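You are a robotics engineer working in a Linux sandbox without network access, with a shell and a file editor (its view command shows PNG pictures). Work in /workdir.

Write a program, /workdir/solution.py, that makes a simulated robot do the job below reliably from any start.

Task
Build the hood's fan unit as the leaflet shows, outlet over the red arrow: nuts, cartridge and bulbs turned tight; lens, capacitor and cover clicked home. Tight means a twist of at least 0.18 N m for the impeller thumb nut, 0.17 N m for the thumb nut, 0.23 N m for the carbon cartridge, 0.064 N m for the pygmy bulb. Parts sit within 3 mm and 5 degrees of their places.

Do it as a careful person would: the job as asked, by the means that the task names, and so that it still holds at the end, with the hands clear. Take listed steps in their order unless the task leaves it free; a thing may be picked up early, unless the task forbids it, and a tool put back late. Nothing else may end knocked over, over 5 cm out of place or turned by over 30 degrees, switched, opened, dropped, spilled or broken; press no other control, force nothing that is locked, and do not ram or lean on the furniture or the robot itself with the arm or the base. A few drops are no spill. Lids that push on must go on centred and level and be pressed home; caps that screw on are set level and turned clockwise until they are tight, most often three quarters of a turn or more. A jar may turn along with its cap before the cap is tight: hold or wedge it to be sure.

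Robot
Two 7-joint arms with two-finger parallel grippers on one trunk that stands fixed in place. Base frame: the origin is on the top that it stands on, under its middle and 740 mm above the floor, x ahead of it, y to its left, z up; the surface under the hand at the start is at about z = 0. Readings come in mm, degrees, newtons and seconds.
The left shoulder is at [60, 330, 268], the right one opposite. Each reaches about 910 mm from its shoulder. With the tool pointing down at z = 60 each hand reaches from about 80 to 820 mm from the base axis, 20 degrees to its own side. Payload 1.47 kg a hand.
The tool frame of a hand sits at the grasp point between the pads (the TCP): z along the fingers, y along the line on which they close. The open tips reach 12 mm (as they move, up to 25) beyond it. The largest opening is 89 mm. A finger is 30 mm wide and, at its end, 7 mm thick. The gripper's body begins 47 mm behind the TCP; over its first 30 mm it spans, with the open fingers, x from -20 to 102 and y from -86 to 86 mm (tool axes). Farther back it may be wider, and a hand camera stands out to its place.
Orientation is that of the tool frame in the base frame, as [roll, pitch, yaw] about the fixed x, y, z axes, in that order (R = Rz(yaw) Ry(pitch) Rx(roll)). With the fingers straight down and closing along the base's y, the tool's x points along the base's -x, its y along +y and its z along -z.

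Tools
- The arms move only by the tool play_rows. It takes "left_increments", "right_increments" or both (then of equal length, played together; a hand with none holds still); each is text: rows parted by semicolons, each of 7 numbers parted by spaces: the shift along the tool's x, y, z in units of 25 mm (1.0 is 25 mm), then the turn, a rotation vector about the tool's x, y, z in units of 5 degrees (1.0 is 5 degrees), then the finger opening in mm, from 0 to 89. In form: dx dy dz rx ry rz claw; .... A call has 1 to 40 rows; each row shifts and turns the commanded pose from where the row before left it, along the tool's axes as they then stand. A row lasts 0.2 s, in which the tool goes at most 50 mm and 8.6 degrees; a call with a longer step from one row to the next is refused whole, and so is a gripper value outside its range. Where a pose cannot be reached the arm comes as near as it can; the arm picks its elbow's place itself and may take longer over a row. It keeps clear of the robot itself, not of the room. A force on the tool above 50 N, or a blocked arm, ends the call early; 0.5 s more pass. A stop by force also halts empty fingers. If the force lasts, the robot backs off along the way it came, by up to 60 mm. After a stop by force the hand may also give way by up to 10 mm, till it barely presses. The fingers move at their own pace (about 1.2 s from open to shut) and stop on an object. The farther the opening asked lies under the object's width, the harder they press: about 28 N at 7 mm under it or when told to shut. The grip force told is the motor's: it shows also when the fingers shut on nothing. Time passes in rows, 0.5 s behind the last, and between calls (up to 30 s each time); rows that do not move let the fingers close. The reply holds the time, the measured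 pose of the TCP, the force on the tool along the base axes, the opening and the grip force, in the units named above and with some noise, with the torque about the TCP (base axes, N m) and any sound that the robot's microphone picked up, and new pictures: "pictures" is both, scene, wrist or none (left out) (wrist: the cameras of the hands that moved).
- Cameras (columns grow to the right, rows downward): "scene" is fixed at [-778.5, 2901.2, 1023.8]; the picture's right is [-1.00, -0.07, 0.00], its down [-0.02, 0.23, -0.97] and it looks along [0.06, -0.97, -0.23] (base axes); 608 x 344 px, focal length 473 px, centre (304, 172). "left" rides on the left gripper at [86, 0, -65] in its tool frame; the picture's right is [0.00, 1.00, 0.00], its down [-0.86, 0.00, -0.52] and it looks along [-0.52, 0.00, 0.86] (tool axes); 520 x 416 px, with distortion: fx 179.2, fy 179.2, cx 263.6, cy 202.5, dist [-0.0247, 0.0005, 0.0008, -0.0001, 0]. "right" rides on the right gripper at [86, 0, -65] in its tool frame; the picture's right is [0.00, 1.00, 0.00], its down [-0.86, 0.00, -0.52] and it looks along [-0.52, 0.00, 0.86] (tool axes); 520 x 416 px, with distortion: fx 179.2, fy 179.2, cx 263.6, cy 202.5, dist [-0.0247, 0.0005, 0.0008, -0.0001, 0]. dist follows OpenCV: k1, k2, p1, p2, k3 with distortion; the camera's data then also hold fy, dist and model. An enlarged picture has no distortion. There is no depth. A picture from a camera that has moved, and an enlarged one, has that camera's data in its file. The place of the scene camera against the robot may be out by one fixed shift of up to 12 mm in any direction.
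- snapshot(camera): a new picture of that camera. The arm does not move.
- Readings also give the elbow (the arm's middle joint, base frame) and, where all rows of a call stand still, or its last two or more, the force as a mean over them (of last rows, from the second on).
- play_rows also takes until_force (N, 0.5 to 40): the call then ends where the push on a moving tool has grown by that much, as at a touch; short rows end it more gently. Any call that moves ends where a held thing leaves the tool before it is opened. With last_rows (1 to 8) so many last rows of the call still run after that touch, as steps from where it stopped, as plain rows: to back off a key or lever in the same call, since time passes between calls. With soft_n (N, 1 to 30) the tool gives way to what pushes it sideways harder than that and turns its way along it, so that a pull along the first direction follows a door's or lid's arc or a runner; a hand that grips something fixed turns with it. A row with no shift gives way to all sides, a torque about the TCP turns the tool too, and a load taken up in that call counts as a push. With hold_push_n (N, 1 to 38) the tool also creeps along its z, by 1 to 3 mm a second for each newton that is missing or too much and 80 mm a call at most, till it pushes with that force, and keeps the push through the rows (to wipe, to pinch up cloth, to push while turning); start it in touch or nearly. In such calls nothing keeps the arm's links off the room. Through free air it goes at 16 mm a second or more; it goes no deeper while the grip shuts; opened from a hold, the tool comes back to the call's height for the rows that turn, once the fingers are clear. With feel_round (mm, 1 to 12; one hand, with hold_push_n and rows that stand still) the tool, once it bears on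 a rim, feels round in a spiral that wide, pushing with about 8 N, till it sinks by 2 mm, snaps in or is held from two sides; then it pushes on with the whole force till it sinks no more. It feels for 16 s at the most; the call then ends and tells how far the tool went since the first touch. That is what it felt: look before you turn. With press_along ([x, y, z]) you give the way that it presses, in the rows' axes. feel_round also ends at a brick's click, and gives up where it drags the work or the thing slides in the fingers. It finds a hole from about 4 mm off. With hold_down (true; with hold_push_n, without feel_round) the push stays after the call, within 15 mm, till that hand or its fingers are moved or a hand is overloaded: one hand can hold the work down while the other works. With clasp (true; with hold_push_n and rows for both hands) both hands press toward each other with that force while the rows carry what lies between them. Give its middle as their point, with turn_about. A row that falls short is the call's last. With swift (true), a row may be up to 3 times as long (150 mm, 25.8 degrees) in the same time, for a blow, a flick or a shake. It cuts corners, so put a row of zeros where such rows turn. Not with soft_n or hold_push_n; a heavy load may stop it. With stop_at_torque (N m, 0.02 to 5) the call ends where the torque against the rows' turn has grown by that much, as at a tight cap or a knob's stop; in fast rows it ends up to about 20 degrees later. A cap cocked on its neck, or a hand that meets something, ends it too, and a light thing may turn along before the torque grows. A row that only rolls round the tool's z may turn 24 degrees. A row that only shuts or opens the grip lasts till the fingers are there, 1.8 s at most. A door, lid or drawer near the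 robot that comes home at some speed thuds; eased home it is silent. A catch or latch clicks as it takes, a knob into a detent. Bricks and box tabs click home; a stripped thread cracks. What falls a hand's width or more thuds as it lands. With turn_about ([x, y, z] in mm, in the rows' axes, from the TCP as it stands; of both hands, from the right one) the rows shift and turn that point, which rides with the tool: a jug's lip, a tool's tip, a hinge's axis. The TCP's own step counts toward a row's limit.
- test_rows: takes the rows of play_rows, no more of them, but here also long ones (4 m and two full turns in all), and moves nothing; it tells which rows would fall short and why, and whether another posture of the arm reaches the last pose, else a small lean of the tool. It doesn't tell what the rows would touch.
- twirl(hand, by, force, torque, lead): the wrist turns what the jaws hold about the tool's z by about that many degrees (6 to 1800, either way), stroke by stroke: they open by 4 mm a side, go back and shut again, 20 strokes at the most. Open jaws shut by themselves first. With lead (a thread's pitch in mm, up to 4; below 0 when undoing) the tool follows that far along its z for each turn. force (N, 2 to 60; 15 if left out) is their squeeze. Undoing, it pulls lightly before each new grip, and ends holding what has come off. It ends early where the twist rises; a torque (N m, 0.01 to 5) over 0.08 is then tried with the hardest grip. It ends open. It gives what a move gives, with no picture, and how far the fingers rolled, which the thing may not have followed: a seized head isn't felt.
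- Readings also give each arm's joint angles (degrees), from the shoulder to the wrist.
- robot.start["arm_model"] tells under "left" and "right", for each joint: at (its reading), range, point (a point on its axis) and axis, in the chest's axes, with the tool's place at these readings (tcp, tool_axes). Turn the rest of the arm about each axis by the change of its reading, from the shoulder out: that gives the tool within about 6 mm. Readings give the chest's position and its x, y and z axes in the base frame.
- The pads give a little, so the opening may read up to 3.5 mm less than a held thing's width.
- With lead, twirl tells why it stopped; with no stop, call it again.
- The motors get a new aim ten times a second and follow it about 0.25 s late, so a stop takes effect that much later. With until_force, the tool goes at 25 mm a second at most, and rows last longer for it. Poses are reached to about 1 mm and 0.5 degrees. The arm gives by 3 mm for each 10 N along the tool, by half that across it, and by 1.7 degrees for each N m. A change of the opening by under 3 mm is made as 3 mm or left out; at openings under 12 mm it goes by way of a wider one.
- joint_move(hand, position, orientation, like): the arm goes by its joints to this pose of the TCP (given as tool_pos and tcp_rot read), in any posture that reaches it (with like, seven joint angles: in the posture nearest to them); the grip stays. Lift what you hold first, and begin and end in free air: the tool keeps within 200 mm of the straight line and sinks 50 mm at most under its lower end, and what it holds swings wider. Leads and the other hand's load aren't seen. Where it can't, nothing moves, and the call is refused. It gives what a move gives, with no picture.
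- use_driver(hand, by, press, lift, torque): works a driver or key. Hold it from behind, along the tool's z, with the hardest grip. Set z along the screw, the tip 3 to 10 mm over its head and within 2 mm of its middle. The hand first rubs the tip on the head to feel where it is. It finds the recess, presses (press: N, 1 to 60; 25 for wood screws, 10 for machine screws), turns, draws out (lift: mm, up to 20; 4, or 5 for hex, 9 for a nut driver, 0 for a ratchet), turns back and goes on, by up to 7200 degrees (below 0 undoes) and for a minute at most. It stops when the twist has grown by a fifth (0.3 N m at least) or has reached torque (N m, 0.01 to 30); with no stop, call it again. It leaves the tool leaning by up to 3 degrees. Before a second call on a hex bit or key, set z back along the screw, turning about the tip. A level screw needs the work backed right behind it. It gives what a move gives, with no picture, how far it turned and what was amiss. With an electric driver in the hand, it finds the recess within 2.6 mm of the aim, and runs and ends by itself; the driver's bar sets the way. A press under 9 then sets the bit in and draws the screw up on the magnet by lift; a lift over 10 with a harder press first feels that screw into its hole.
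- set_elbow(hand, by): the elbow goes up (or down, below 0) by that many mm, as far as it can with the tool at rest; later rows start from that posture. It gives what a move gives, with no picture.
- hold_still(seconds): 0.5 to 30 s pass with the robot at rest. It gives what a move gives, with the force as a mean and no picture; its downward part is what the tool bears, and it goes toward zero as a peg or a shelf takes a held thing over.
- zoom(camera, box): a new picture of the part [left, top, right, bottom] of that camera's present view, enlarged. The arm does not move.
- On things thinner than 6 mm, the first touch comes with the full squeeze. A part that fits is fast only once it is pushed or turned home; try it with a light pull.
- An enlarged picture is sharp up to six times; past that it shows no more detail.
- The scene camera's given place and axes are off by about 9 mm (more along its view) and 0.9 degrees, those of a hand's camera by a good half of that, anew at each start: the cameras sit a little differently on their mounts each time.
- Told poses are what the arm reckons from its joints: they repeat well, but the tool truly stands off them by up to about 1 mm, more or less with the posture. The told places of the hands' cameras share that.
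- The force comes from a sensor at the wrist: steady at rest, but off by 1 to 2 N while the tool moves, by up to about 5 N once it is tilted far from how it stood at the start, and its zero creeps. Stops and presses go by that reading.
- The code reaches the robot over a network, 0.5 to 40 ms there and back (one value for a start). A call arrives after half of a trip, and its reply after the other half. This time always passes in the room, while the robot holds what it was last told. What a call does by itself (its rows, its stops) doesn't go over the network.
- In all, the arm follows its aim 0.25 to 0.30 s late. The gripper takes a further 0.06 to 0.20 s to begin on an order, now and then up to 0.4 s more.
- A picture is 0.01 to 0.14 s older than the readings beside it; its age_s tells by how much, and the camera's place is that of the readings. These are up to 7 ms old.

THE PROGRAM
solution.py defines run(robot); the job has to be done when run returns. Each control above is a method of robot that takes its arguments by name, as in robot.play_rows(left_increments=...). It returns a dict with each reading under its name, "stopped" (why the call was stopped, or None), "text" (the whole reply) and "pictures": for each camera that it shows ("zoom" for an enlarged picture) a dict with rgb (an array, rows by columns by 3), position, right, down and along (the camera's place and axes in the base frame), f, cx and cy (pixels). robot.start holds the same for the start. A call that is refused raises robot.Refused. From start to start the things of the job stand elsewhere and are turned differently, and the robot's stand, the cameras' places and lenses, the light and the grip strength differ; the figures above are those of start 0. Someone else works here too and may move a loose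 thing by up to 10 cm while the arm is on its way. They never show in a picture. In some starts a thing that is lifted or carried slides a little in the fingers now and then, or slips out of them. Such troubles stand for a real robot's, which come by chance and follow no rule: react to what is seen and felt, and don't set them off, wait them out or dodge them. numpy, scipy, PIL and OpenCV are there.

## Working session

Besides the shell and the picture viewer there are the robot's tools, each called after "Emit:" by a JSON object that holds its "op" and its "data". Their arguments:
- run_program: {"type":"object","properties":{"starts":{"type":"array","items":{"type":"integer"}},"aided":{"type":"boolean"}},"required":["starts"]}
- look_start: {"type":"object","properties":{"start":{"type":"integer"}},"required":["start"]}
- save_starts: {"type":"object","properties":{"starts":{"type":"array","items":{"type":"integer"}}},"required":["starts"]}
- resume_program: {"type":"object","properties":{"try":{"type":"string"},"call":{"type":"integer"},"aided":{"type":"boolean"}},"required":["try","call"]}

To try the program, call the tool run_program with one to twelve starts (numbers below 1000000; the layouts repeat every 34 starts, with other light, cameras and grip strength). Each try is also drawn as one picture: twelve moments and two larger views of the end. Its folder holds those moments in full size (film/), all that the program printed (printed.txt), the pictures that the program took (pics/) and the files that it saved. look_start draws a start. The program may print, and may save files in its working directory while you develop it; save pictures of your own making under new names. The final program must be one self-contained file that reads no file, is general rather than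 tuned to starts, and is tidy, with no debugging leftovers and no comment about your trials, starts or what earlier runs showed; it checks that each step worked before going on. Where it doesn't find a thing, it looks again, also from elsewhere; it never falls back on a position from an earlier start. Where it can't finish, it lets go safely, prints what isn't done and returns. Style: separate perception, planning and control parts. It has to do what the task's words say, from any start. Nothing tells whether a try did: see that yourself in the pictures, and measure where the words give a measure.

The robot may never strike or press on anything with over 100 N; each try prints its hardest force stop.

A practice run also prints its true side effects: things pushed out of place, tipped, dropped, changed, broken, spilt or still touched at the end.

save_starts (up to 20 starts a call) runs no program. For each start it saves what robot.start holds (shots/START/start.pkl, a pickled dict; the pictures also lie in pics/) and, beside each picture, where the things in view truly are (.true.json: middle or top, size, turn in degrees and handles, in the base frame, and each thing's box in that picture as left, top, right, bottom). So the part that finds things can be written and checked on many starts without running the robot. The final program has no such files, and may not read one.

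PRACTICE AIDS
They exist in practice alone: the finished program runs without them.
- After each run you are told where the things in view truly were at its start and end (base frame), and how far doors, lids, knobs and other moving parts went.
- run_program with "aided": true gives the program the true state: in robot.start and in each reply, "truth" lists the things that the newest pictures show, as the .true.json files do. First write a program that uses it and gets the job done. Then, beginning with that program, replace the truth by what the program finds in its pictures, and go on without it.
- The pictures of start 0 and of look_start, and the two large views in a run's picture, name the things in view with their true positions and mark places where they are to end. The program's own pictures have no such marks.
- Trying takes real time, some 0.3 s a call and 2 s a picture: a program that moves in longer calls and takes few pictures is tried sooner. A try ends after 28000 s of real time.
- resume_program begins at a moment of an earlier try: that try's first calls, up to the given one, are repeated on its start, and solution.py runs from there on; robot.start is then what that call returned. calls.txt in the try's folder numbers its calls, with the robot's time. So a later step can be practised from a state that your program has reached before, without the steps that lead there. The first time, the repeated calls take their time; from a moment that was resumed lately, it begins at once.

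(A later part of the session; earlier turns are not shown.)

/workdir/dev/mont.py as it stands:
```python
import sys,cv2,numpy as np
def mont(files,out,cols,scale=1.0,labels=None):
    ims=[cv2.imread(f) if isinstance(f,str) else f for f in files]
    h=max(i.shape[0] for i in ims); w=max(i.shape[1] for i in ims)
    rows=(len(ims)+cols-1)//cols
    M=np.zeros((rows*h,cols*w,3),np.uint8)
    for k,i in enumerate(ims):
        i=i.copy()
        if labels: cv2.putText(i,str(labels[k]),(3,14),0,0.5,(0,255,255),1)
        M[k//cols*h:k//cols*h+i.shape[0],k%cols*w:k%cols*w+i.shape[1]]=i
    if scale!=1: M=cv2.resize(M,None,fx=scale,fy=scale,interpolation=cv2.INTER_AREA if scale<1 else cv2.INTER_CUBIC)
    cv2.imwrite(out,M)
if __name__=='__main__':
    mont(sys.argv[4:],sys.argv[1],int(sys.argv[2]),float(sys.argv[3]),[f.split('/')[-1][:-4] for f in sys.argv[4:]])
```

```bash
cd /workdir; ls -R runs/004_start0; head -c 1500 runs/004_start0/printed.txt; grep -n -A20 '^clock' runs/004_start0/printed.txt | head -70; cat runs/004_start0/calls.txt
```

```text
runs/004_start0:
calls.txt
film
film.png
pics
printed.txt
solution.py

runs/004_start0/film:
00_0s.png
01_0s.png
02_0s.png
03_0s.png
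04_0s.png
05_0s.png
06_2s.png
07_2s.png
08_2s.png
09_2s.png
10_2s.png
11_2s.png

runs/004_start0/pics:
000_left.json
000_left.png
000_right.json
000_right.png
000_scene.json
000_scene.png
002_left.json
002_left.png
003_zoom.json
003_zoom.png
004_zoom.json
004_zoom.png
005_zoom.json
005_zoom.png
006_zoom.json
006_zoom.png
007_zoom.json
007_zoom.png
008_zoom.json
008_zoom.png
009_zoom.json
009_zoom.png
010_zoom.json
010_zoom.png
011_zoom.json
011_zoom.png
['Refused', 'start']
True
{'name': 'fan plate', 'centre': [321.0, 269.0, 60.0], 'size': [300.0, 250.0, 120.0], 'yaw': 1.0, 'tilt': 0, 'foot_top_z': [0.0, 120.0]}
{'name': 'rubber grommet', 'centre': [245.0, 531.0, 5.0], 'size': [18.0, 17.0, 9.0], 'yaw': 72.0, 'tilt': 0, 'foot_top_z': [0.0, 9.0]}
{'name': 'rubber grommet', 'centre': [222.0, 667.0, 5.0], 'size': [18.0, 17.0, 9.0], 'yaw': -94.0, 'tilt': 0, 'foot_top_z': [0.0, 9.0]}
{'name': 'rubber grommet', 'centre': [376.0, 815.0, 5.0], 'size': [18.0, 17.0, 9.0], 'yaw': -57.0, 'tilt': 0, 'foot_top_z': [0.0, 9.0]}
{'name': 'fan motor', 'centre': [322.0, 507.0, 30.0], 'size': [80.0, 72.0, 60.0], 'yaw': 9.0, 'tilt': 0, 'foot_top_z': [0.0, 60.0]}
{'name': 'impeller', 'centre': [127.0, 575.0, 18.0], 'size': [110.0, 110.0, 36.0], 'yaw': -86.0, 'tilt': 0, 'foot_top_z': [0.0, 36.0]}
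{'name': 'fan housing', 'centre': [524.0, 665.0, 45.0], 'size': [196.0, 167.0, 90.0], 'yaw': -110.0, 'tilt': 0, 'foot_top_z': [0.0, 90.0]}
{'name': 'fan guard', 'centre': [304.0, 10.0, 11.0], 'size': [200.0, 164.0, 22.0], 'yaw': -90.0, 'tilt': 0, 'foot_top_z': [0.0, 22.0]}
{'name': 'impeller thumb nut', 'centre': [258.0, 585.0, 14.0], 'size': [26.0, 26.0, 28.0], 'yaw': -91.0, 'tilt': 0, 'foot_top_z': [0.0, 28.0]}
{'name': 'thumb nut', 'centre': [272.0, -199.0, 9.0], 'size': [25.0, 25.0, 17.0], 'yaw': 161.0, 'tilt': 0, 'foot_top_z': [0.0, 17.0]}
{'name': 'carbon cartridge', 'centre': [467.0, 20:clock: 2.1
21-left_tool_pos: [480.2, 269.8, 299.5]
22-left_tcp_rot: [180.0, 24.8, -180.0]
23-left_ft_force: [0.9, 0.4, -0.5]
24-left_ft_torque: [-0.05, 0.09, -0.02]
25-left_width: 88.8
26-left_grasp_force: 0.0
27-left_joint angles: [-71.0, -66.7, 53.9, 135.2, 63.0, 75.8, 142.9]
28-left_elbow: [16.1, 73.0, 412.0]
29-right_tool_pos: [387.8, 55.7, 309.4]
30-right_tcp_rot: [180.0, 0.2, -180.0]
31-right_ft_force: [0.0, 0.0, -0.1]
32-right_ft_torque: [0.0, 0.0, 0.0]
33-right_width: 88.8
34-right_grasp_force: 0.0
35-right_joint angles: [43.6, 5.2, 6.5, 97.4, -0.7, 77.3, -129.9]
36-right_elbow: [113.0, -272.1, 555.0]
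37-chest position: [0.0, -0.0, 268.1]
38-chest axes: [[1.0, -0.0001, 0.0], [0.0001, 1.0, 0.0], [0.0, 0.0, 1.0]]
39-dict_keys(['stopped', 'text', 'clock', 'left_tool_pos', 'left_tcp_rot', 'left_ft_force', 'left_ft_torque', 'left_width', 'left_grasp_force', 'left_joint angles', 'left_elbow', 'right_tool_pos', 'right_tcp_rot', 'right_ft_force', 'right_ft_torque', 'right_width', 'right_grasp_force', 'right_joint angles', 'right_elbow', 'chest position', 'chest axes', 'truth', 'pictures'])
40-taken
1 2.1 s joint_move
2 2.2 s snapshot
3 2.2 s zoom
4 2.2 s zoom
5 2.2 s zoom
6 2.2 s zoom
7 2.2 s zoom
8 2.2 s zoom
9 2.3 s zoom
10 2.3 s zoom
11 2.3 s zoom
```

View /workdir/runs/004_start0/film.png

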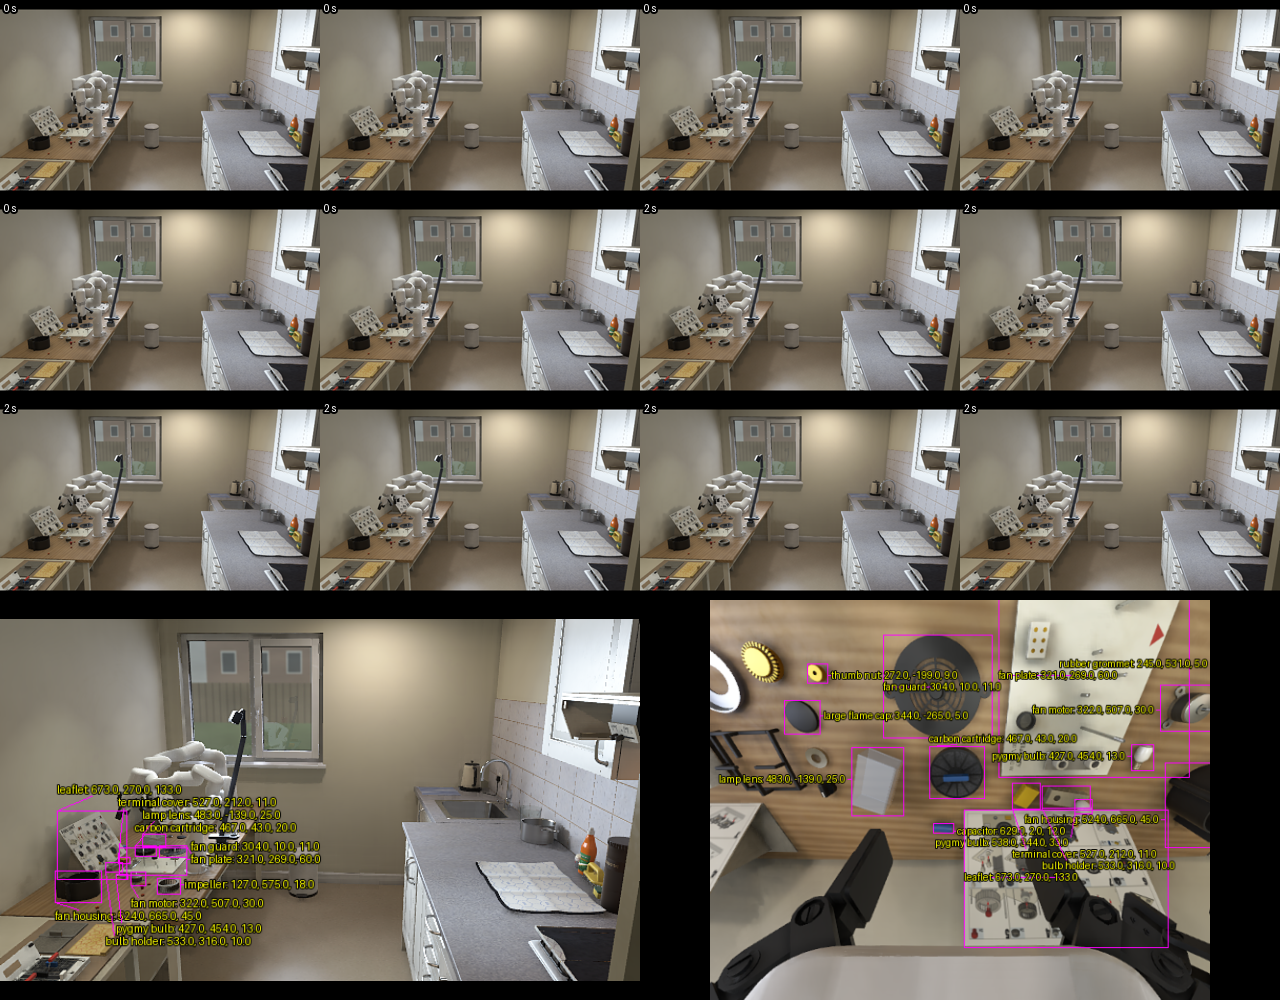

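```bash
cd /workdir; python3 - <<'E'
import cv2,sys
sys.path.insert(0,'dev')
from mont import mont
p='runs/004_start0/pics/'
ims=[cv2.imread(p+'%03d_zoom.png'%(3+x*3+y))[::-1,::-1] for y in (2,1,0) for x in (2,1,0)]
mont(ims,'v/a.png',3)
cv2.imwrite('v/b.png',cv2.resize(cv2.imread(p+'002_left.png')[::-1,::-1],None,fx=2,fy=2))
E
```

```text
(no output)
```

View /workdir/v/a.png

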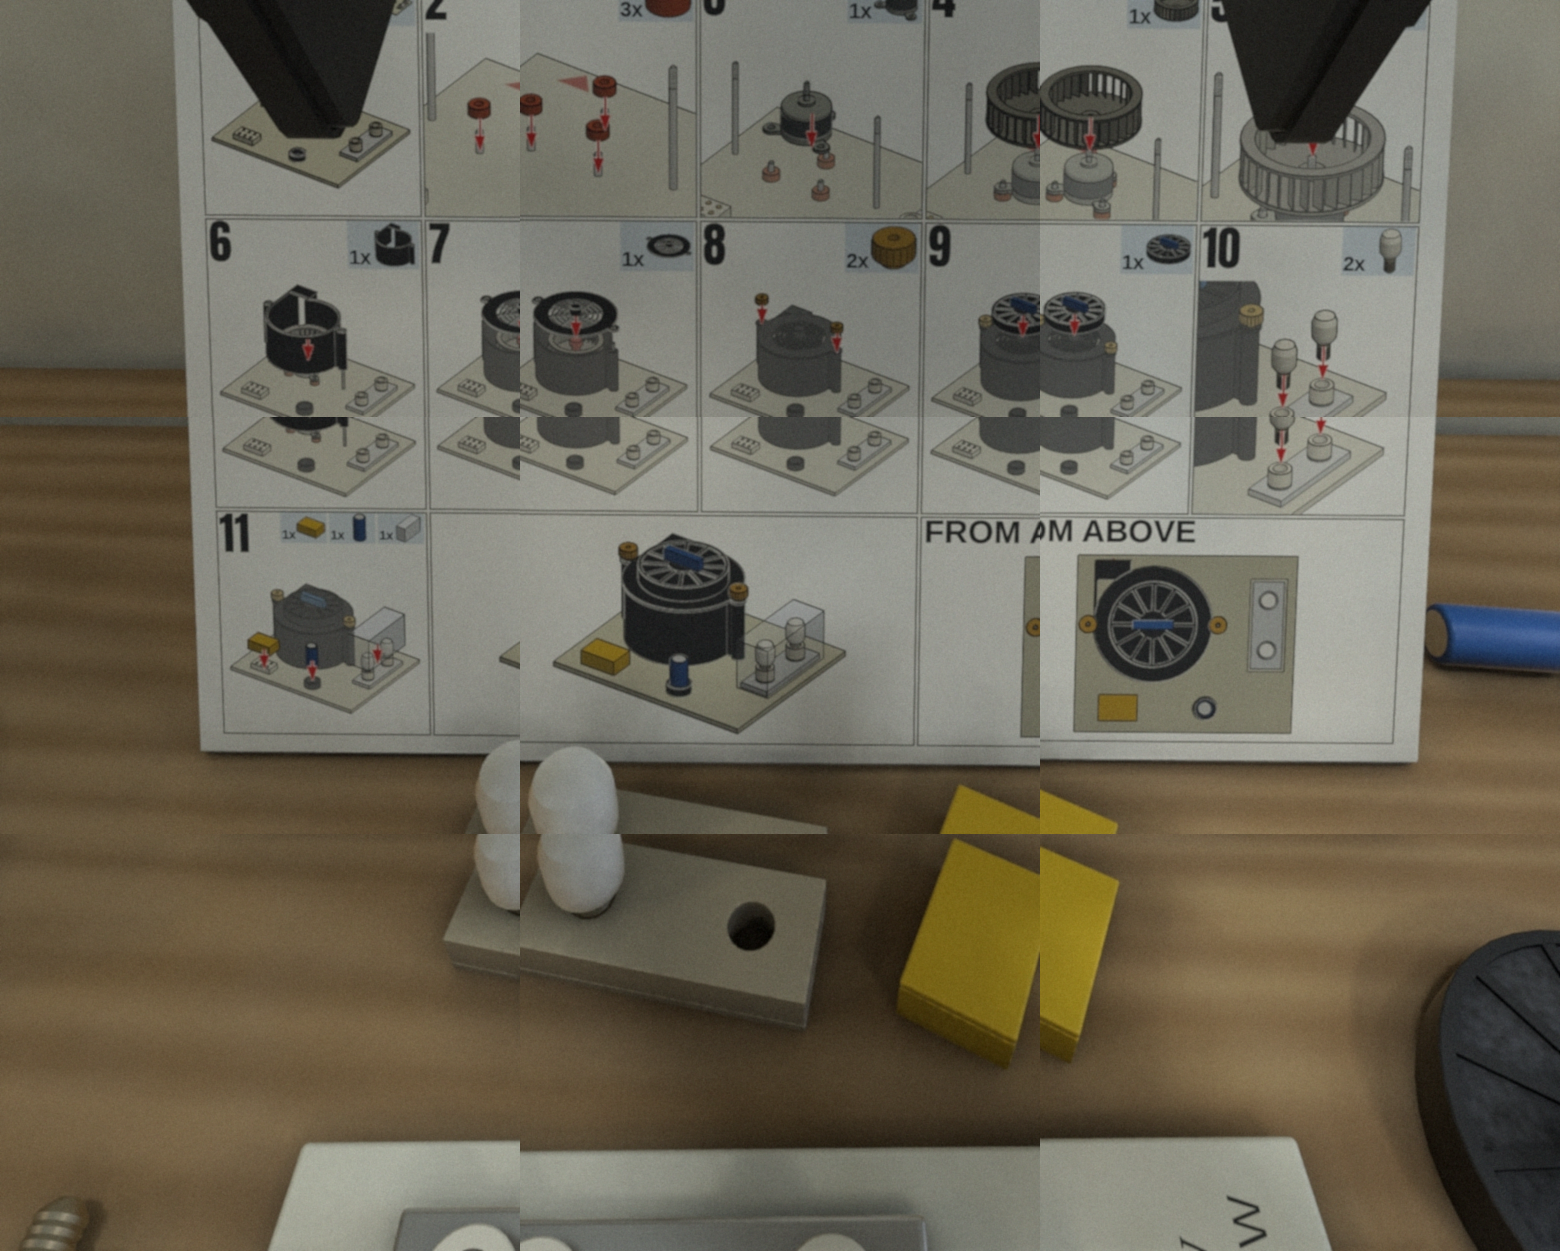

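View /workdir/v/b.png

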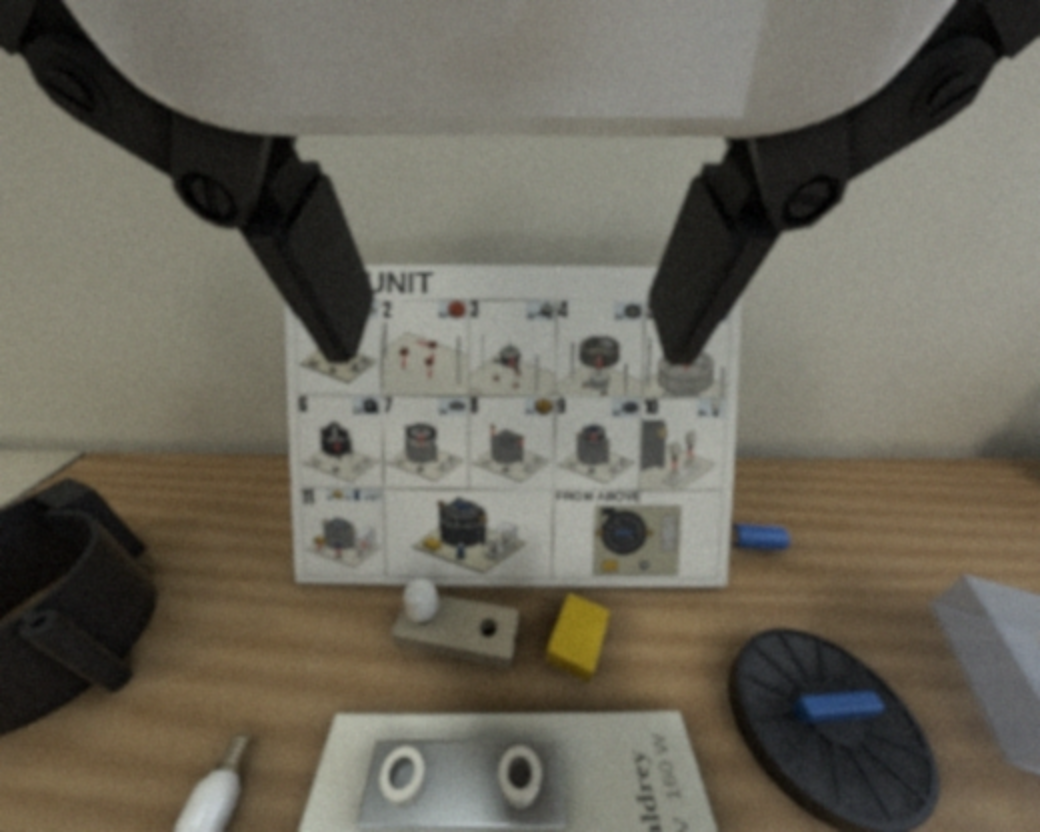

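```bash
cd /workdir; cat > dev/lib0.py <<'E'
import numpy as np, cv2, pickle, os, sys, time
from scipy.spatial.transform import Rotation as Ro
np.set_printoptions(precision=2,suppress=True,linewidth=200)
def rot(e): return Ro.from_euler('xyz',e,degrees=True).as_matrix()
def eul(R): return [float(v) for v in Ro.from_matrix(R).as_euler('xyz',degrees=True)]
def Rx(a): return Ro.from_euler('x',a,degrees=True).as_matrix()
def Ry(a): return Ro.from_euler('y',a,degrees=True).as_matrix()
def Rz(a): return Ro.from_euler('z',a,degrees=True).as_matrix()
DOWN=rot([180,0,180])
def down(yaw=0,tilt=0): return Rz(yaw)@Ry(-tilt)@DOWN
CAMP=np.array([86.,0,-65]); CAMA=np.array([-0.517,0,0.856])
class Bot:
    def __init__(s,robot):
        s.robot=robot; s.last=robot.start; s.grip={h:robot.start[h+'_width'] for h in('left','right')}; s.n=0; s.truth=robot.start.get('truth'); s.shots=[]
    def call(s,name,**k):
        t=time.time(); r=getattr(s.robot,name)(**k); s.n+=1
        if 'left_tool_pos' in r: s.last=r
        if r.get('truth'): s.truth=r['truth']
        r['real']=time.time()-t
        return r
    def pose(s,h): return np.array(s.last[h+'_tool_pos']),rot(s.last[h+'_tcp_rot'])
    def show(s,h,tag='',r=None):
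        l=s.last
        extra=[x for x in l['text'].split('\n') if not x.startswith(('left_','right_','chest','clock'))]
        print(s.n,tag,h,'t',l['clock'],l[h+'_tool_pos'],l[h+'_tcp_rot'],'F',l[h+'_ft_force'],'T',l[h+'_ft_torque'],'w',l[h+'_width'],l[h+'_grasp_force'],'q',l[h+'_joint angles'],l['stopped'],extra,'real %.1f'%l.get('real',0))
    def go(s,h,p=None,R=None,w=None,step=45,astep=8,hold=0,**k):
        p0,R0=s.pose(h); p=p0 if p is None else np.array(p,float); R=R0 if R is None else R
        if w is not None: s.grip[h]=w
        rv=Ro.from_matrix(R0.T@R).as_rotvec()
        n=int(max(1,np.ceil(np.linalg.norm(p-p0)/step),np.ceil(np.degrees(np.linalg.norm(rv))/astep)))
        rows=[]
        for i in range(n):
            Ri=R0@Ro.from_rotvec(rv*i/n).as_matrix()
            rows.append([*(Ri.T@(p-p0)/n/25),*(np.degrees(rv)/n/5),min(89,s.grip[h])])
        rows+=[[0]*6+[min(89,s.grip[h])]]*hold
        for i in range(0,len(rows),40):
            r=s.call('play_rows',**{h+'_increments':';'.join(' '.join('%.5f'%v for v in x) for x in rows[i:i+40])},**k)
            if r['stopped']: break
        return r
    def snap(s,h,tag=''):
        r=s.call('snapshot',camera=h); c=r['pictures'][h]; s.keep(c,h,tag); return c
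    def keep(s,c,h,tag):
        c['tag']=tag; c['hand']=h; c['pose']=s.pose(h) if h!='scene' else None; c['n']=s.n; c['truth']=s.truth; c['q']=s.last.get(h+'_joint angles'); s.shots.append(c)
    def px(s,h,X):
        p,R=s.pose(h); d=R.T@(np.array(X,float)-p)-CAMP
        x=d[1]/(d@CAMA); y=(d@np.array([-0.856,0,-0.517]))/(d@CAMA); k=1-0.0247*(x*x+y*y)
        return 263.6+179.2*x*k,202.5+179.2*y*k,d@CAMA
    def zoom(s,h,X,size,tag=''):
        u,v,d=s.px(h,X); a=max(43.5,179.2*size/d/2); b=a*0.8
        u=np.clip(u,a,520-a); v=np.clip(v,b,416-b)
        r=s.call('zoom',camera=h,box=[float(u-a),float(v-b),float(u+a),float(v+b)]); c=r['pictures']['zoom']; s.keep(c,h,tag); return c
    def look(s,h,X,dist,yaw=0,elev=59,off=0):
        """camera axis at elev below level, X on a ray 'off' degrees above image centre"""
        R=down(yaw,59-elev+off); a=Rz(yaw)@np.array([np.cos(np.radians(elev)),0,-np.sin(np.radians(elev))])
        p=np.array(X,float)-a*dist-R@CAMP
        return s.go(h,p,R,hold=1)
    def find(s,name): return [t for t in s.truth if t['name']==name]
    def save(s): pickle.dump(s.shots,open('shots.pkl','wb'))
E
cat > solution.py <<'E'
import sys; sys.path.insert(0,'/workdir/dev')
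from lib0 import *
def run(robot):
    b=Bot(robot); T={}
    for t in robot.start['truth']: T.setdefault(t['name'],[]).append(np.array(t['centre']))
    b.go('right',[350,-330,300],down(0)); b.show('right')
    b.go('left',[350,600,300],down(0)); b.show('left')
    b.go('left',[500,270,330],down(0,0)); b.show('left')
    b.go('left',[540,270,330],down(0,25)); b.show('left')
    for z,x in((215,715),(140,660),(60,605)):
        for y in (420,345,270,195,120):
            if z==60 and y in(345,195): continue
            b.zoom('left',[x,y,z],100,'leaflet')
    b.save()
E
```

```text
(no output)
```

Emit:
{"op": "run_program", "data": {"starts": [0], "aided": true}}

```text
start 0: the program ran to its end; ended at 11 s after 17 calls; force stops 0; side effects: none; picture: runs/005_start0/film.png
truly, at the start (base frame, mm): fan plate middle [321.0, 269.0, 60.0], turned 1.0 degrees; rubber grommet middle [245.0, 531.0, 5.0], turned 72.0 degrees; rubber grommet middle [222.0, 667.0, 5.0], turned -94.0 degrees; rubber grommet middle [376.0, 815.0, 5.0], turned -57.0 degrees; fan motor middle [322.0, 507.0, 30.0], turned 9.0 degrees; impeller middle [127.0, 575.0, 18.0], turned -86.0 degrees; fan housing middle [524.0, 665.0, 45.0], turned -110.0 degrees; fan guard middle [304.0, 10.0, 11.0], turned -90.0 degrees; impeller thumb nut middle [258.0, 585.0, 14.0], turned -91.0 degrees; thumb nut middle [272.0, -199.0, 9.0], turned 161.0 degrees; carbon cartridge middle [467.0, 43.0, 20.0], turned -88.0 degrees; pygmy bulb middle [538.0, 344.0, 33.0], turned -100.0 degrees; pygmy bulb middle [427.0, 454.0, 13.0], turned 0.0 degrees; lamp lens middle [483.0, -139.0, 25.0], turned -114.0 degrees; capacitor middle [629.0, 2.0, 12.0], turned 85.0 degrees; terminal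 cover middle [527.0, 212.0, 11.0], turned 155.0 degrees
truly, at the end (base frame, mm): fan plate middle [321.0, 269.0, 60.0], turned 1.0 degrees; rubber grommet middle [245.0, 531.0, 5.0], turned 72.0 degrees; rubber grommet middle [222.0, 667.0, 5.0], turned -94.0 degrees; rubber grommet middle [376.0, 815.0, 5.0], turned -57.0 degrees; fan motor middle [322.0, 507.0, 30.0], turned 9.0 degrees; impeller middle [127.0, 575.0, 18.0], turned -86.0 degrees; fan housing middle [524.0, 665.0, 45.0], turned -110.0 degrees; fan guard middle [304.0, 10.0, 11.0], turned -90.0 degrees; impeller thumb nut middle [258.0, 585.0, 14.0], turned -91.0 degrees; thumb nut middle [272.0, -199.0, 9.0], turned 161.0 degrees; carbon cartridge middle [467.0, 43.0, 20.0], turned -88.0 degrees; pygmy bulb middle [538.0, 344.0, 33.0], turned -100.0 degrees; pygmy bulb middle [427.0, 454.0, 13.0], turned 0.0 degrees; lamp lens middle [483.0, -139.0, 25.0], turned -114.0 degrees; capacitor middle [629.0, 2.0, 12.0], turned 85.0 degrees; terminal cover middle [527.0, 212.0, 11.0], turned 155.0 degrees
1  right t 3.1 [351.4, -329.6, 301.1] [180.0, 0.2, -180.0] F [-0.2, 0.1, -0.3] T [-0.02, -0.03, 0.0] w 88.8 0.0 q [26.3, -40.1, -19.0, 137.3, -12.3, 81.2, -166.6] None ["right joints allow a turn about the tool's z of: [360.0, -80.0]"] real 2.7
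2  left t 5.9 [349.0, 600.0, 300.2] [-180.0, 0.0, 180.0] F [-0.3, 0.2, -0.2] T [-0.02, -0.04, 0.01] w 88.8 0.0 q [-72.8, -18.2, 25.8, 121.6, 8.1, 75.0, 129.7] None ["left joints allow a turn about the tool's z of: [310.0, -50.0]"] real 2.1
3  left t 8.2 [500.4, 269.7, 330.4] [-180.0, 0.0, 180.0] F [-0.3, 0.7, 0.0] T [-0.11, -0.05, 0.0] w 88.8 0.0 q [-69.8, -20.5, 65.9, 106.7, 18.8, 82.4, 172.1] None ["left joints allow a turn about the tool's z of: [360.0, -40.0]"] real 2.2
4  left t 10.3 [540.7, 269.5, 328.9] [179.8, 25.0, 179.8] F [0.8, 0.1, -0.8] T [-0.02, 0.07, -0.01] w 88.8 0.0 q [-57.6, -33.2, 54.5, 125.0, 34.6, 53.2, 162.2] None ["left joints allow a turn about the tool's z of: [360.0, -30.0]"] real 1.5
```

```bash
cd /workdir; cat > dev/sh.py <<'E'
import sys,pickle,glob,cv2
sys.path.insert(0,'/workdir/dev')
from mont import mont
def load(run):
    d=sorted(glob.glob(f'/workdir/runs/{int(run):03d}_*'))[0]
    return pickle.load(open(d+'/shots.pkl','rb'))
if __name__=='__main__':
    S=load(sys.argv[1]); cols=int(sys.argv[2]); sc=float(sys.argv[3])
    idx=eval(sys.argv[4]) if len(sys.argv)>4 else range(len(S))
    idx=[i for i in idx if i<len(S)]
    mont([S[i]['rgb'][::-1,::-1,::-1] for i in idx],'/workdir/v/a.png',cols,sc,[f"{i} {S[i]['tag']}" for i in idx])
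E
python3 dev/sh.py 5 5 0.8
```

```text
(no output)
```

View /workdir/v/a.png

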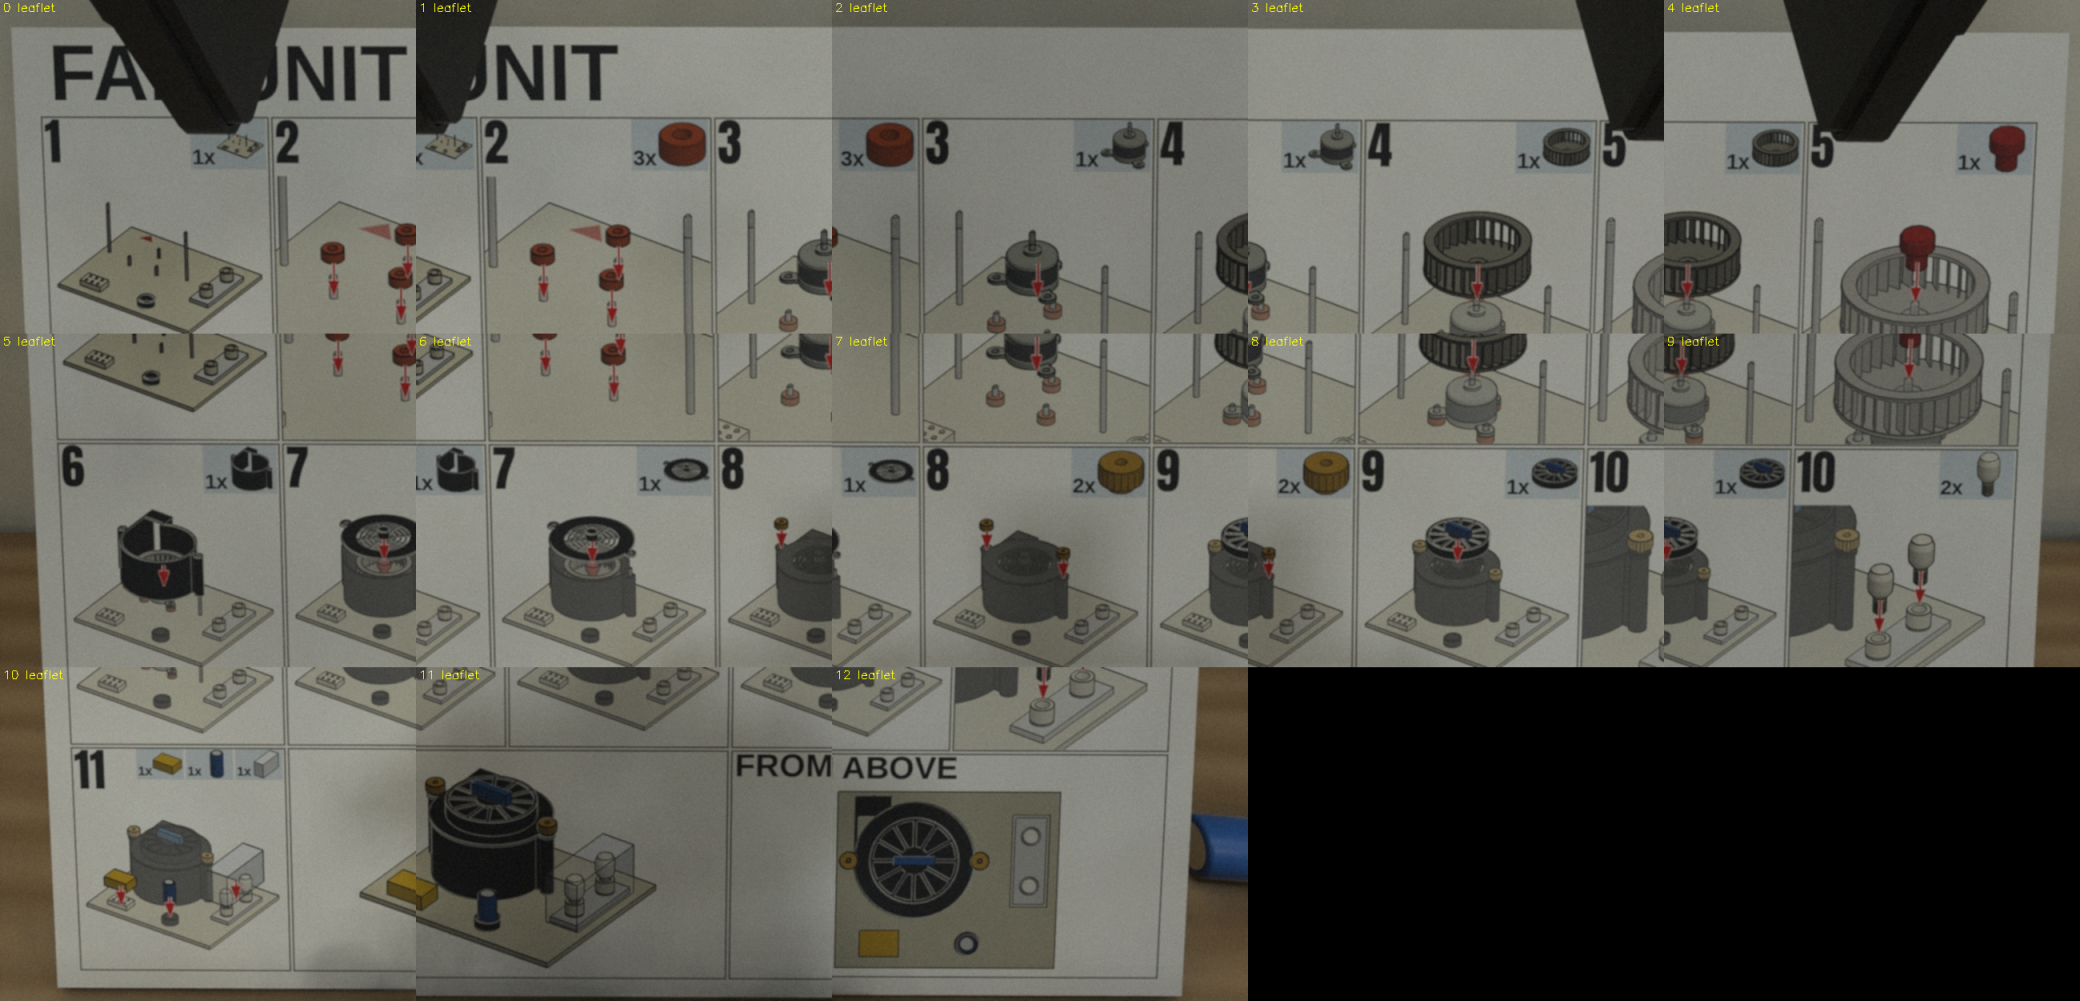

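```bash
cd /workdir; cat >> dev/lib0.py <<'E'

def rodr(a,t):
    K=np.array([[0,-a[2],a[1]],[a[2],0,-a[0]],[-a[1],a[0],0]]); return np.eye(3)+np.sin(t)*K+(1-np.cos(t))*K@K
class Kin:
    def __init__(s,start,h):
        m=start['arm_model'][h]; C=np.array(start['chest position']); s.h=h
        s.at=np.array(m['at']); s.rng=np.array(m['range']); s.pt=np.array(m['point'])+C; s.ax=np.array(m['axis']); s.ax/=np.linalg.norm(s.ax,axis=1)[:,None]
        s.tcp=np.array(m['tcp'])+C; s.R=np.array(m['tool_axes']).T; s.sg=np.sign(s.ax[0][2])
    def fk(s,q):
        R=np.eye(3); t=np.zeros(3); P=[];A=[]
        for i in range(7):
            P.append(R@s.pt[i]+t); A.append(R@s.ax[i])
            Q=rodr(s.ax[i],np.radians(q[i]-s.at[i])); t=t+R@(s.pt[i]-Q@s.pt[i]); R=R@Q
        return R@s.tcp+t,R@s.R,np.array(P),np.array(A)
    def ik(s,p,R):
        d=np.array(p)-R[:,2]*150-s.pt[0]; az=np.degrees(np.arctan2(d[1],d[0]))
        q=np.array([s.sg*az,0,0,100,0,80,0.])
        _,R0,_,A=s.fk(q); q[6]=np.degrees(np.arctan2(np.cross(R0[:,1],R[:,1])@A[6],R0[:,1]@R[:,1]))
        for it in range(40):
            p0,R0,P,A=s.fk(q); e=np.r_[p-p0,200*Ro.from_matrix(R@R0.T).as_rotvec()]
            if np.linalg.norm(e)<0.3: break
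            J=np.r_[np.cross(A,p0-P).T,200*A.T]; J[:,2]*=0.1
            dq=J.T@np.linalg.solve(J@J.T+50*np.eye(6),e); dq[2]*=0.1
            q+=np.degrees(dq)*min(1,0.4/np.abs(dq).max())
        q[6]=(q[6]+180)%360-180
        return q,np.linalg.norm(e)<1 and np.all(q>s.rng[:,0]+2) and np.all(q<s.rng[:,1]-2)
def jm(b,h,p,R):
    q,ok=Kin(b.robot.start,h).ik(np.array(p,float),R)
    if not ok: print('no ik',h,p,q); return None
    try: return b.call('joint_move',hand=h,position=[float(v) for v in p],orientation=eul(R),like=[float(v) for v in q])
    except b.robot.Refused as e: print('refused',e); return None
E
python3 - <<'E'
import sys; sys.path.insert(0,'/workdir/dev')
from lib0 import *
d=pickle.load(open('/workdir/shots/0/start.pkl','rb'))
for h in ('left','right'):
    k=Kin(d,h)
    print(k.fk(np.zeros(7)))
k=Kin(d,'left')
print(k.fk([-69.8, -20.5, 65.9, 106.7, 18.8, 82.4, 172.1])[:2])
for p in ([500,270,330],[300,-200,20],[200,330,20],[100,200,20],[100,200,250],[700,330,20],[780,330,20],[760,330,250]):
    t=time.time();print(p,k.ik(np.array(p,float),down(90)),time.time()-t)
E
```

```text
(array([ -40.98,  330.04, 1150.44]), array([[-1., -0.,  0.],
       [ 0., -1., -0.],
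       [ 0., -0.,  1.]]), array([[  60.  ,  330.  ,  268.1 ],
       [  60.  ,  330.  ,  268.1 ],
       [  59.96,  329.96,  561.11],
       [ 112.52,  329.96,  561.1 ],
       [  35.  ,  329.97,  903.62],
       [  35.  ,  329.97,  903.62],
       [ -41.  ,  330.  , 1000.64]]), array([[ 0.,  0., -1.],
       [ 0.,  1.,  0.],
       [-0., -0., -1.],
       [ 0.,  1., -0.],
       [-0., -0., -1.],
       [ 0.,  1.,  0.],
       [-0.,  0., -1.]]))
(array([ -40.99, -329.99, 1150.45]), array([[-1.,  0.,  0.],
       [-0., -1.,  0.],
       [ 0.,  0.,  1.]]), array([[  60.  , -330.  ,  268.1 ],
       [  60.  , -330.  ,  268.1 ],
       [  59.99, -330.04,  561.11],
       [ 112.45, -329.98,  561.14],
       [  34.96, -330.03,  903.7 ],
       [  34.96, -330.03,  903.7 ],
       [ -41.01, -329.99, 1000.65]]), array([[ 0.,  0.,  1.],
       [-0.,  1.,  0.],
       [-0., -0.,  1.],
       [ 0.,  1., -0.],
       [ 0., -0.,  1.],
       [ 0.,  1., -0.],
       [ 0.,  0.,  1.]]))
(array([501.18, 269.7 , 330.71]), array([[-1., -0.,  0.],
       [-0.,  1.,  0.],
       [-0.,  0., -1.]]))
[500, 270, 330] (array([  7.76,  -6.88,  -0.  , 107.75,   0.  ,  79.13, -82.23]), np.True_) 0.0033359527587890625
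[300, -200, 20] (array([ 65.64,  37.23,   0.  , 100.8 ,   0.  ,  41.97, -24.36]), np.True_) 0.0013425350189208984
[200, 330, 20] (array([  0.  , -62.04,  -0.  , 196.62,  -0.  ,  45.45, -90.  ]), np.False_) 0.0016286373138427734
[100, 200, 20] (array([ 72.91, -69.17,   0.  , 198.04,   0.  ,  51.15, -17.09]), np.False_) 0.0017690658569335938
[100, 200, 250] (array([ 72.91, -76.81,   0.  , 161.19,   0.  ,  95.62, -17.09]), np.True_) 0.0014050006866455078
[700, 330, 20] (array([ -0.  ,  47.5 ,   0.  ,  82.44,   0.  ,  50.05, -90.  ]), np.True_) 0.0011601448059082031
[780, 330, 20] (array([ -0.  ,  72.22,   0.  ,  37.2 ,   0.  ,  70.57, -90.  ]), np.True_) 0.0015759468078613281
[760, 330, 250] (array([ -0.  ,  65.59,   0.01,  12.04,  -0.  , 101.95, -90.  ]), np.False_) 0.008131265640258789
```

```bash
cd /workdir; cat > dev/truth.py <<'E'
import json,numpy as np
def truth(s):
    T={}
    for c in('scene','left','right'):
        for t in json.load(open(f'/workdir/shots/{s}/pics/000_{c}.true.json'))['things']: T[(t['name'],*t['centre'])]=t
    return list(T.values())
if __name__=='__main__':
  import collections
  for s in range(34):
    T=truth(s); cnt=collections.Counter(t['name'] for t in T)
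    P=[t for t in T if t['name']=='fan plate'][0]['centre']
    o=[]
    for t in T:
        c=np.array(t['centre'][:2]); l=np.linalg.norm(c-[60,330]); r=np.linalg.norm(c-[60,-330])
        if min(l,r)<260: o.append('%s %s L%d R%d'%(t['name'].replace('rubber ','').replace('fan ',''),c.astype(int).tolist(),l,r))
    print(s,len(T),cnt['rubber grommet'],cnt['thumb nut'],P[:2],'; '.join(o))
E
python3 dev/truth.py
```

```text
0 16 3 1 [321.0, 269.0] impeller [127, 575] L253 R907; thumb nut [272, -199] L569 R249
1 16 3 1 [337.0, -220.0] grommet [285, 229] L246 R602; grommet [274, 281] L219 R647
2 16 3 2 [344.0, -210.0] grommet [165, -243] L582 R136; guard [207, -456] L799 R193; impeller thumb nut [176, 246] L143 R587
3 16 3 2 [344.0, 290.0] motor [39, 461] L132 R791; thumb nut [181, -199] L542 R178
4 16 3 2 [350.0, -123.0] grommet [211, 298] L154 R645; motor [57, 215] L115 R545; impeller [171, 131] L227 R474; guard [248, -417] L770 R207; impeller thumb nut [225, 247] L184 R600; thumb nut [97, -91] L422 R241
5 16 2 1 [328.0, -5.0] grommet [163, -115] L456 R238; grommet [217, 209] L198 R561; impeller [253, 376] L198 R731; guard [287, -313] L681 R227; impeller thumb nut [137, 154] L192 R490
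6 16 2 1 [344.0, -110.0] grommet [187, -238] L582 R156; motor [73, 108] L222 R438; impeller [261, 357] L202 R715; guard [284, -417] L779 R240; thumb nut [156, -339] L675 R96
7 16 3 1 [339.0, -117.0] motor [112, 151] L186 R483; impeller [234, 332] L174 R684; guard [259, -392] L748 R208
8 16 2 2 [305.0, -125.0] impeller [263, 235] L224 R600; guard [264, -459] L814 R241; impeller thumb nut [149, 254] L117 R590; pygmy bulb [163, 95] L256 R437
9 16 2 1 [344.0, -110.0] grommet [166, -154] L495 R205; impeller [235, 355] L176 R707; guard [282, -389] L752 R229; impeller thumb nut [158, 180] L179 R519
10 16 3 2 [301.0, 19.0] grommet [247, 335] L187 R690; grommet [103, 424] L103 R755; grommet [171, 296] L116 R635; guard [302, -296] L671 R244; impeller thumb nut [79, 206] L125 R536; thumb nut [116, -207] L539 R135; thumb nut [256, -470] L823 R240
11 16 3 2 [323.0, -228.0] grommet [125, -171] L505 R171; guard [142, -556] L889 R240
12 16 2 2 [252.0, -198.0] plate [252, -198] L561 R232; grommet [88, -211] L541 R122; impeller [4, 176] L163 R509; guard [109, -528] L859 R203; impeller thumb nut [164, 270] L120 R608
13 16 3 2 [350.0, -15.0] grommet [156, 223] L143 R561; grommet [80, 178] L153 R508; grommet [91, 112] L220 R443; motor [287, 230] L248 R604; guard [304, -290] L666 R247; impeller thumb nut [29, 103] L229 R434; thumb nut [162, -198] L537 R166; thumb nut [82, -175] L505 R156
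14 16 3 2 [300.0, 329.0] plate [300, 329] L240 R701; impeller [20, 480] L155 R810; thumb nut [131, -135] L470 R207
15 16 2 2 [344.0, -210.0] grommet [210, 294] L154 R641; guard [201, -510] L851 R228
16 16 2 2 [344.0, -10.0] grommet [274, 233] L234 R602; motor [119, 104] L233 R437; impeller [235, 472] L225 R820; guard [249, -288] L646 R193; impeller thumb nut [172, 217] L159 R558
17 16 3 2 [316.0, 191.0] grommet [220, 408] L178 R755; grommet [108, 209] L130 R541; motor [135, 447] L138 R780; thumb nut [181, -220] L563 R163
18 16 3 2 [236.0, 31.0] grommet [183, 247] L148 R589; impeller [295, 396] L244 R763; guard [288, -282] L653 R232; thumb nut [68, -203] L533 R127; lamp lens [109, -495] L826 R172
19 16 3 2 [329.0, 115.0] grommet [96, 178] L156 R509; grommet [164, 155] L203 R496; grommet [92, 245] L90 R575; motor [255, 333] L195 R691; impeller [167, 493] L194 R829; thumb nut [190, -403] L744 R149; thumb nut [242, -349] L702 R182
20 16 3 2 [337.0, 192.0] grommet [221, 380] L168 R728; grommet [150, 112] L235 R451; grommet [141, 246] L116 R581; motor [134, 481] L168 R814; thumb nut [105, -119] L451 R215; thumb nut [213, -217] L567 R190
21 16 3 0 [294.0, 340.0] plate [294, 340] L234 R709; grommet [115, 208] L133 R540; grommet [168, 563] L256 R899
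22 16 2 1 [344.0, 90.0] grommet [94, 172] L161 R503; impeller [147, 518] L207 R852; guard [232, -261] L615 R185; impeller thumb nut [234, 330] L174 R682
23 16 2 2 [293.0, 244.0] plate [293, 244] L248 R619; grommet [219, 482] L219 R827; motor [76, 450] L121 R780
24 16 3 2 [292.0, -204.0] grommet [107, -77] L409 R257; impeller [142, 133] L213 R470; guard [260, -486] L840 R253; impeller thumb nut [225, 265] L177 R617
25 16 3 2 [331.0, -15.0] grommet [171, 312] L112 R651; motor [277, 228] L239 R598; impeller [299, 364] L241 R734; guard [239, -347] L700 R179; impeller thumb nut [117, 139] L199 R472; thumb nut [232, -513] L860 R251
26 16 3 2 [326.0, 397.0] grommet [150, 421] L127 R756; lamp lens [61, 125] L205 R455
27 16 1 2 [337.0, 396.0] thumb nut [164, 220] L151 R559; thumb nut [138, -91] L428 R251
28 16 3 2 [324.0, -119.0] motor [112, 126] L210 R458; impeller [279, 255] L231 R624; guard [231, -410] L759 R188
29 16 3 2 [254.0, -219.0] plate [254, -219] L582 R223; impeller [253, 235] L215 R597; guard [206, -495] L837 R220
30 16 1 1 [345.0, 181.0] motor [198, 418] L163 R760
31 16 3 2 [322.0, 288.0] grommet [167, 480] L184 R817; motor [70, 444] L114 R774; impeller thumb nut [245, 486] L241 R836
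32 16 3 2 [280.0, -232.0] plate [280, -232] L603 R240; grommet [232, 291] L176 R644; impeller thumb nut [302, 311] L242 R685; thumb nut [280, -467] L826 R259; lamp lens [86, -504] L834 R175; capacitor [202, -407] L750 R161
33 16 3 2 [337.0, 108.0] grommet [138, 96] L246 R433; impeller [168, 494] L196 R831; impeller thumb nut [211, 368] L155 R714; thumb nut [152, -236] L573 R131
```

```bash
cd /workdir; cat > solution.py <<'E'
import sys; sys.path.insert(0,'/workdir/dev')
from lib0 import *
def view(b,h,X,dist,yaw,elev,off=0):
    R=down(yaw,59-elev+off); a=Rz(yaw)@np.array([np.cos(np.radians(elev)),0,-np.sin(np.radians(elev))])
    p=np.array(X,float)-a*dist-R@CAMP
    return jm(b,h,p,R)
def run(robot):
    b=Bot(robot); T={}; t0=time.time(); print('begin',t0)
    for t in robot.start['truth']: T.setdefault(t['name'],[]).append(np.array(t['centre']))
    home={'left':([300,560,330],down(120)),'right':([300,-560,330],down(-120))}
    P=T['fan plate'][0]
    first=P[1]>0
    for h in home: jm(b,h,*home[h]); b.show(h)
    def part(h,name,i,size,views):
        X=T[name][i]
        for d,yaw,el,off in views:
            if view(b,h,X,d,yaw,el,off): b.show(h,name); b.zoom(h,X,size,name)
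    if first:
        h='left'
        part(h,'fan motor',0,130,[(300,90,90,31),(280,60,45,0),(280,-40,45,0)])
        part(h,'impeller',0,150,[(300,150,90,31),(300,180,50,0)])
        part(h,'impeller thumb nut',0,60,[(260,120,90,31),(260,120,40,0)])
        part(h,'rubber grommet',1,60,[(260,120,90,31),(260,120,40,0)])
        part(h,'fan housing',0,260,[(320,90,90,31),(300,45,45,0),(300,-50,50,0)])
        part(h,'pygmy bulb',1,80,[(280,90,90,31),(280,90,50,0)])
        jm(b,h,*home[h]); h='right'
        part(h,'fan guard',0,240,[(300,-90,90,31),(280,90,45,0)])
        part(h,'carbon cartridge',0,160,[(300,-90,90,31),(280,90,40,0)])
        part(h,'thumb nut',0,60,[(260,-120,90,31),(260,120,40,0)])
        part(h,'lamp lens',0,180,[(300,-90,90,31),(280,66,45,0),(280,-114,50,0)])
        part(h,'capacitor',0,80,[(280,80,50,0)])
    else:
        h='right'; X=P*[1,1,0]
        for d,yaw,el,off in [(330,90,90,31),(330,-90,90,31),(330,-60,50,0),(330,70,50,0),(330,180,55,0)]:
            if view(b,h,X,d,yaw,el,off):
                b.show(h,'plate'); b.zoom(h,X,460,'plate')
                for o,s in (([20,60,20],120),([-85,85,10],100),([-85,-25,10],80),([30,-110,10],160),([90,100,5],100)): b.zoom(h,X+o,s,'plate')
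    b.save(); print('end',time.time(),time.time()-t0)
E
```

```text
(no output)
```

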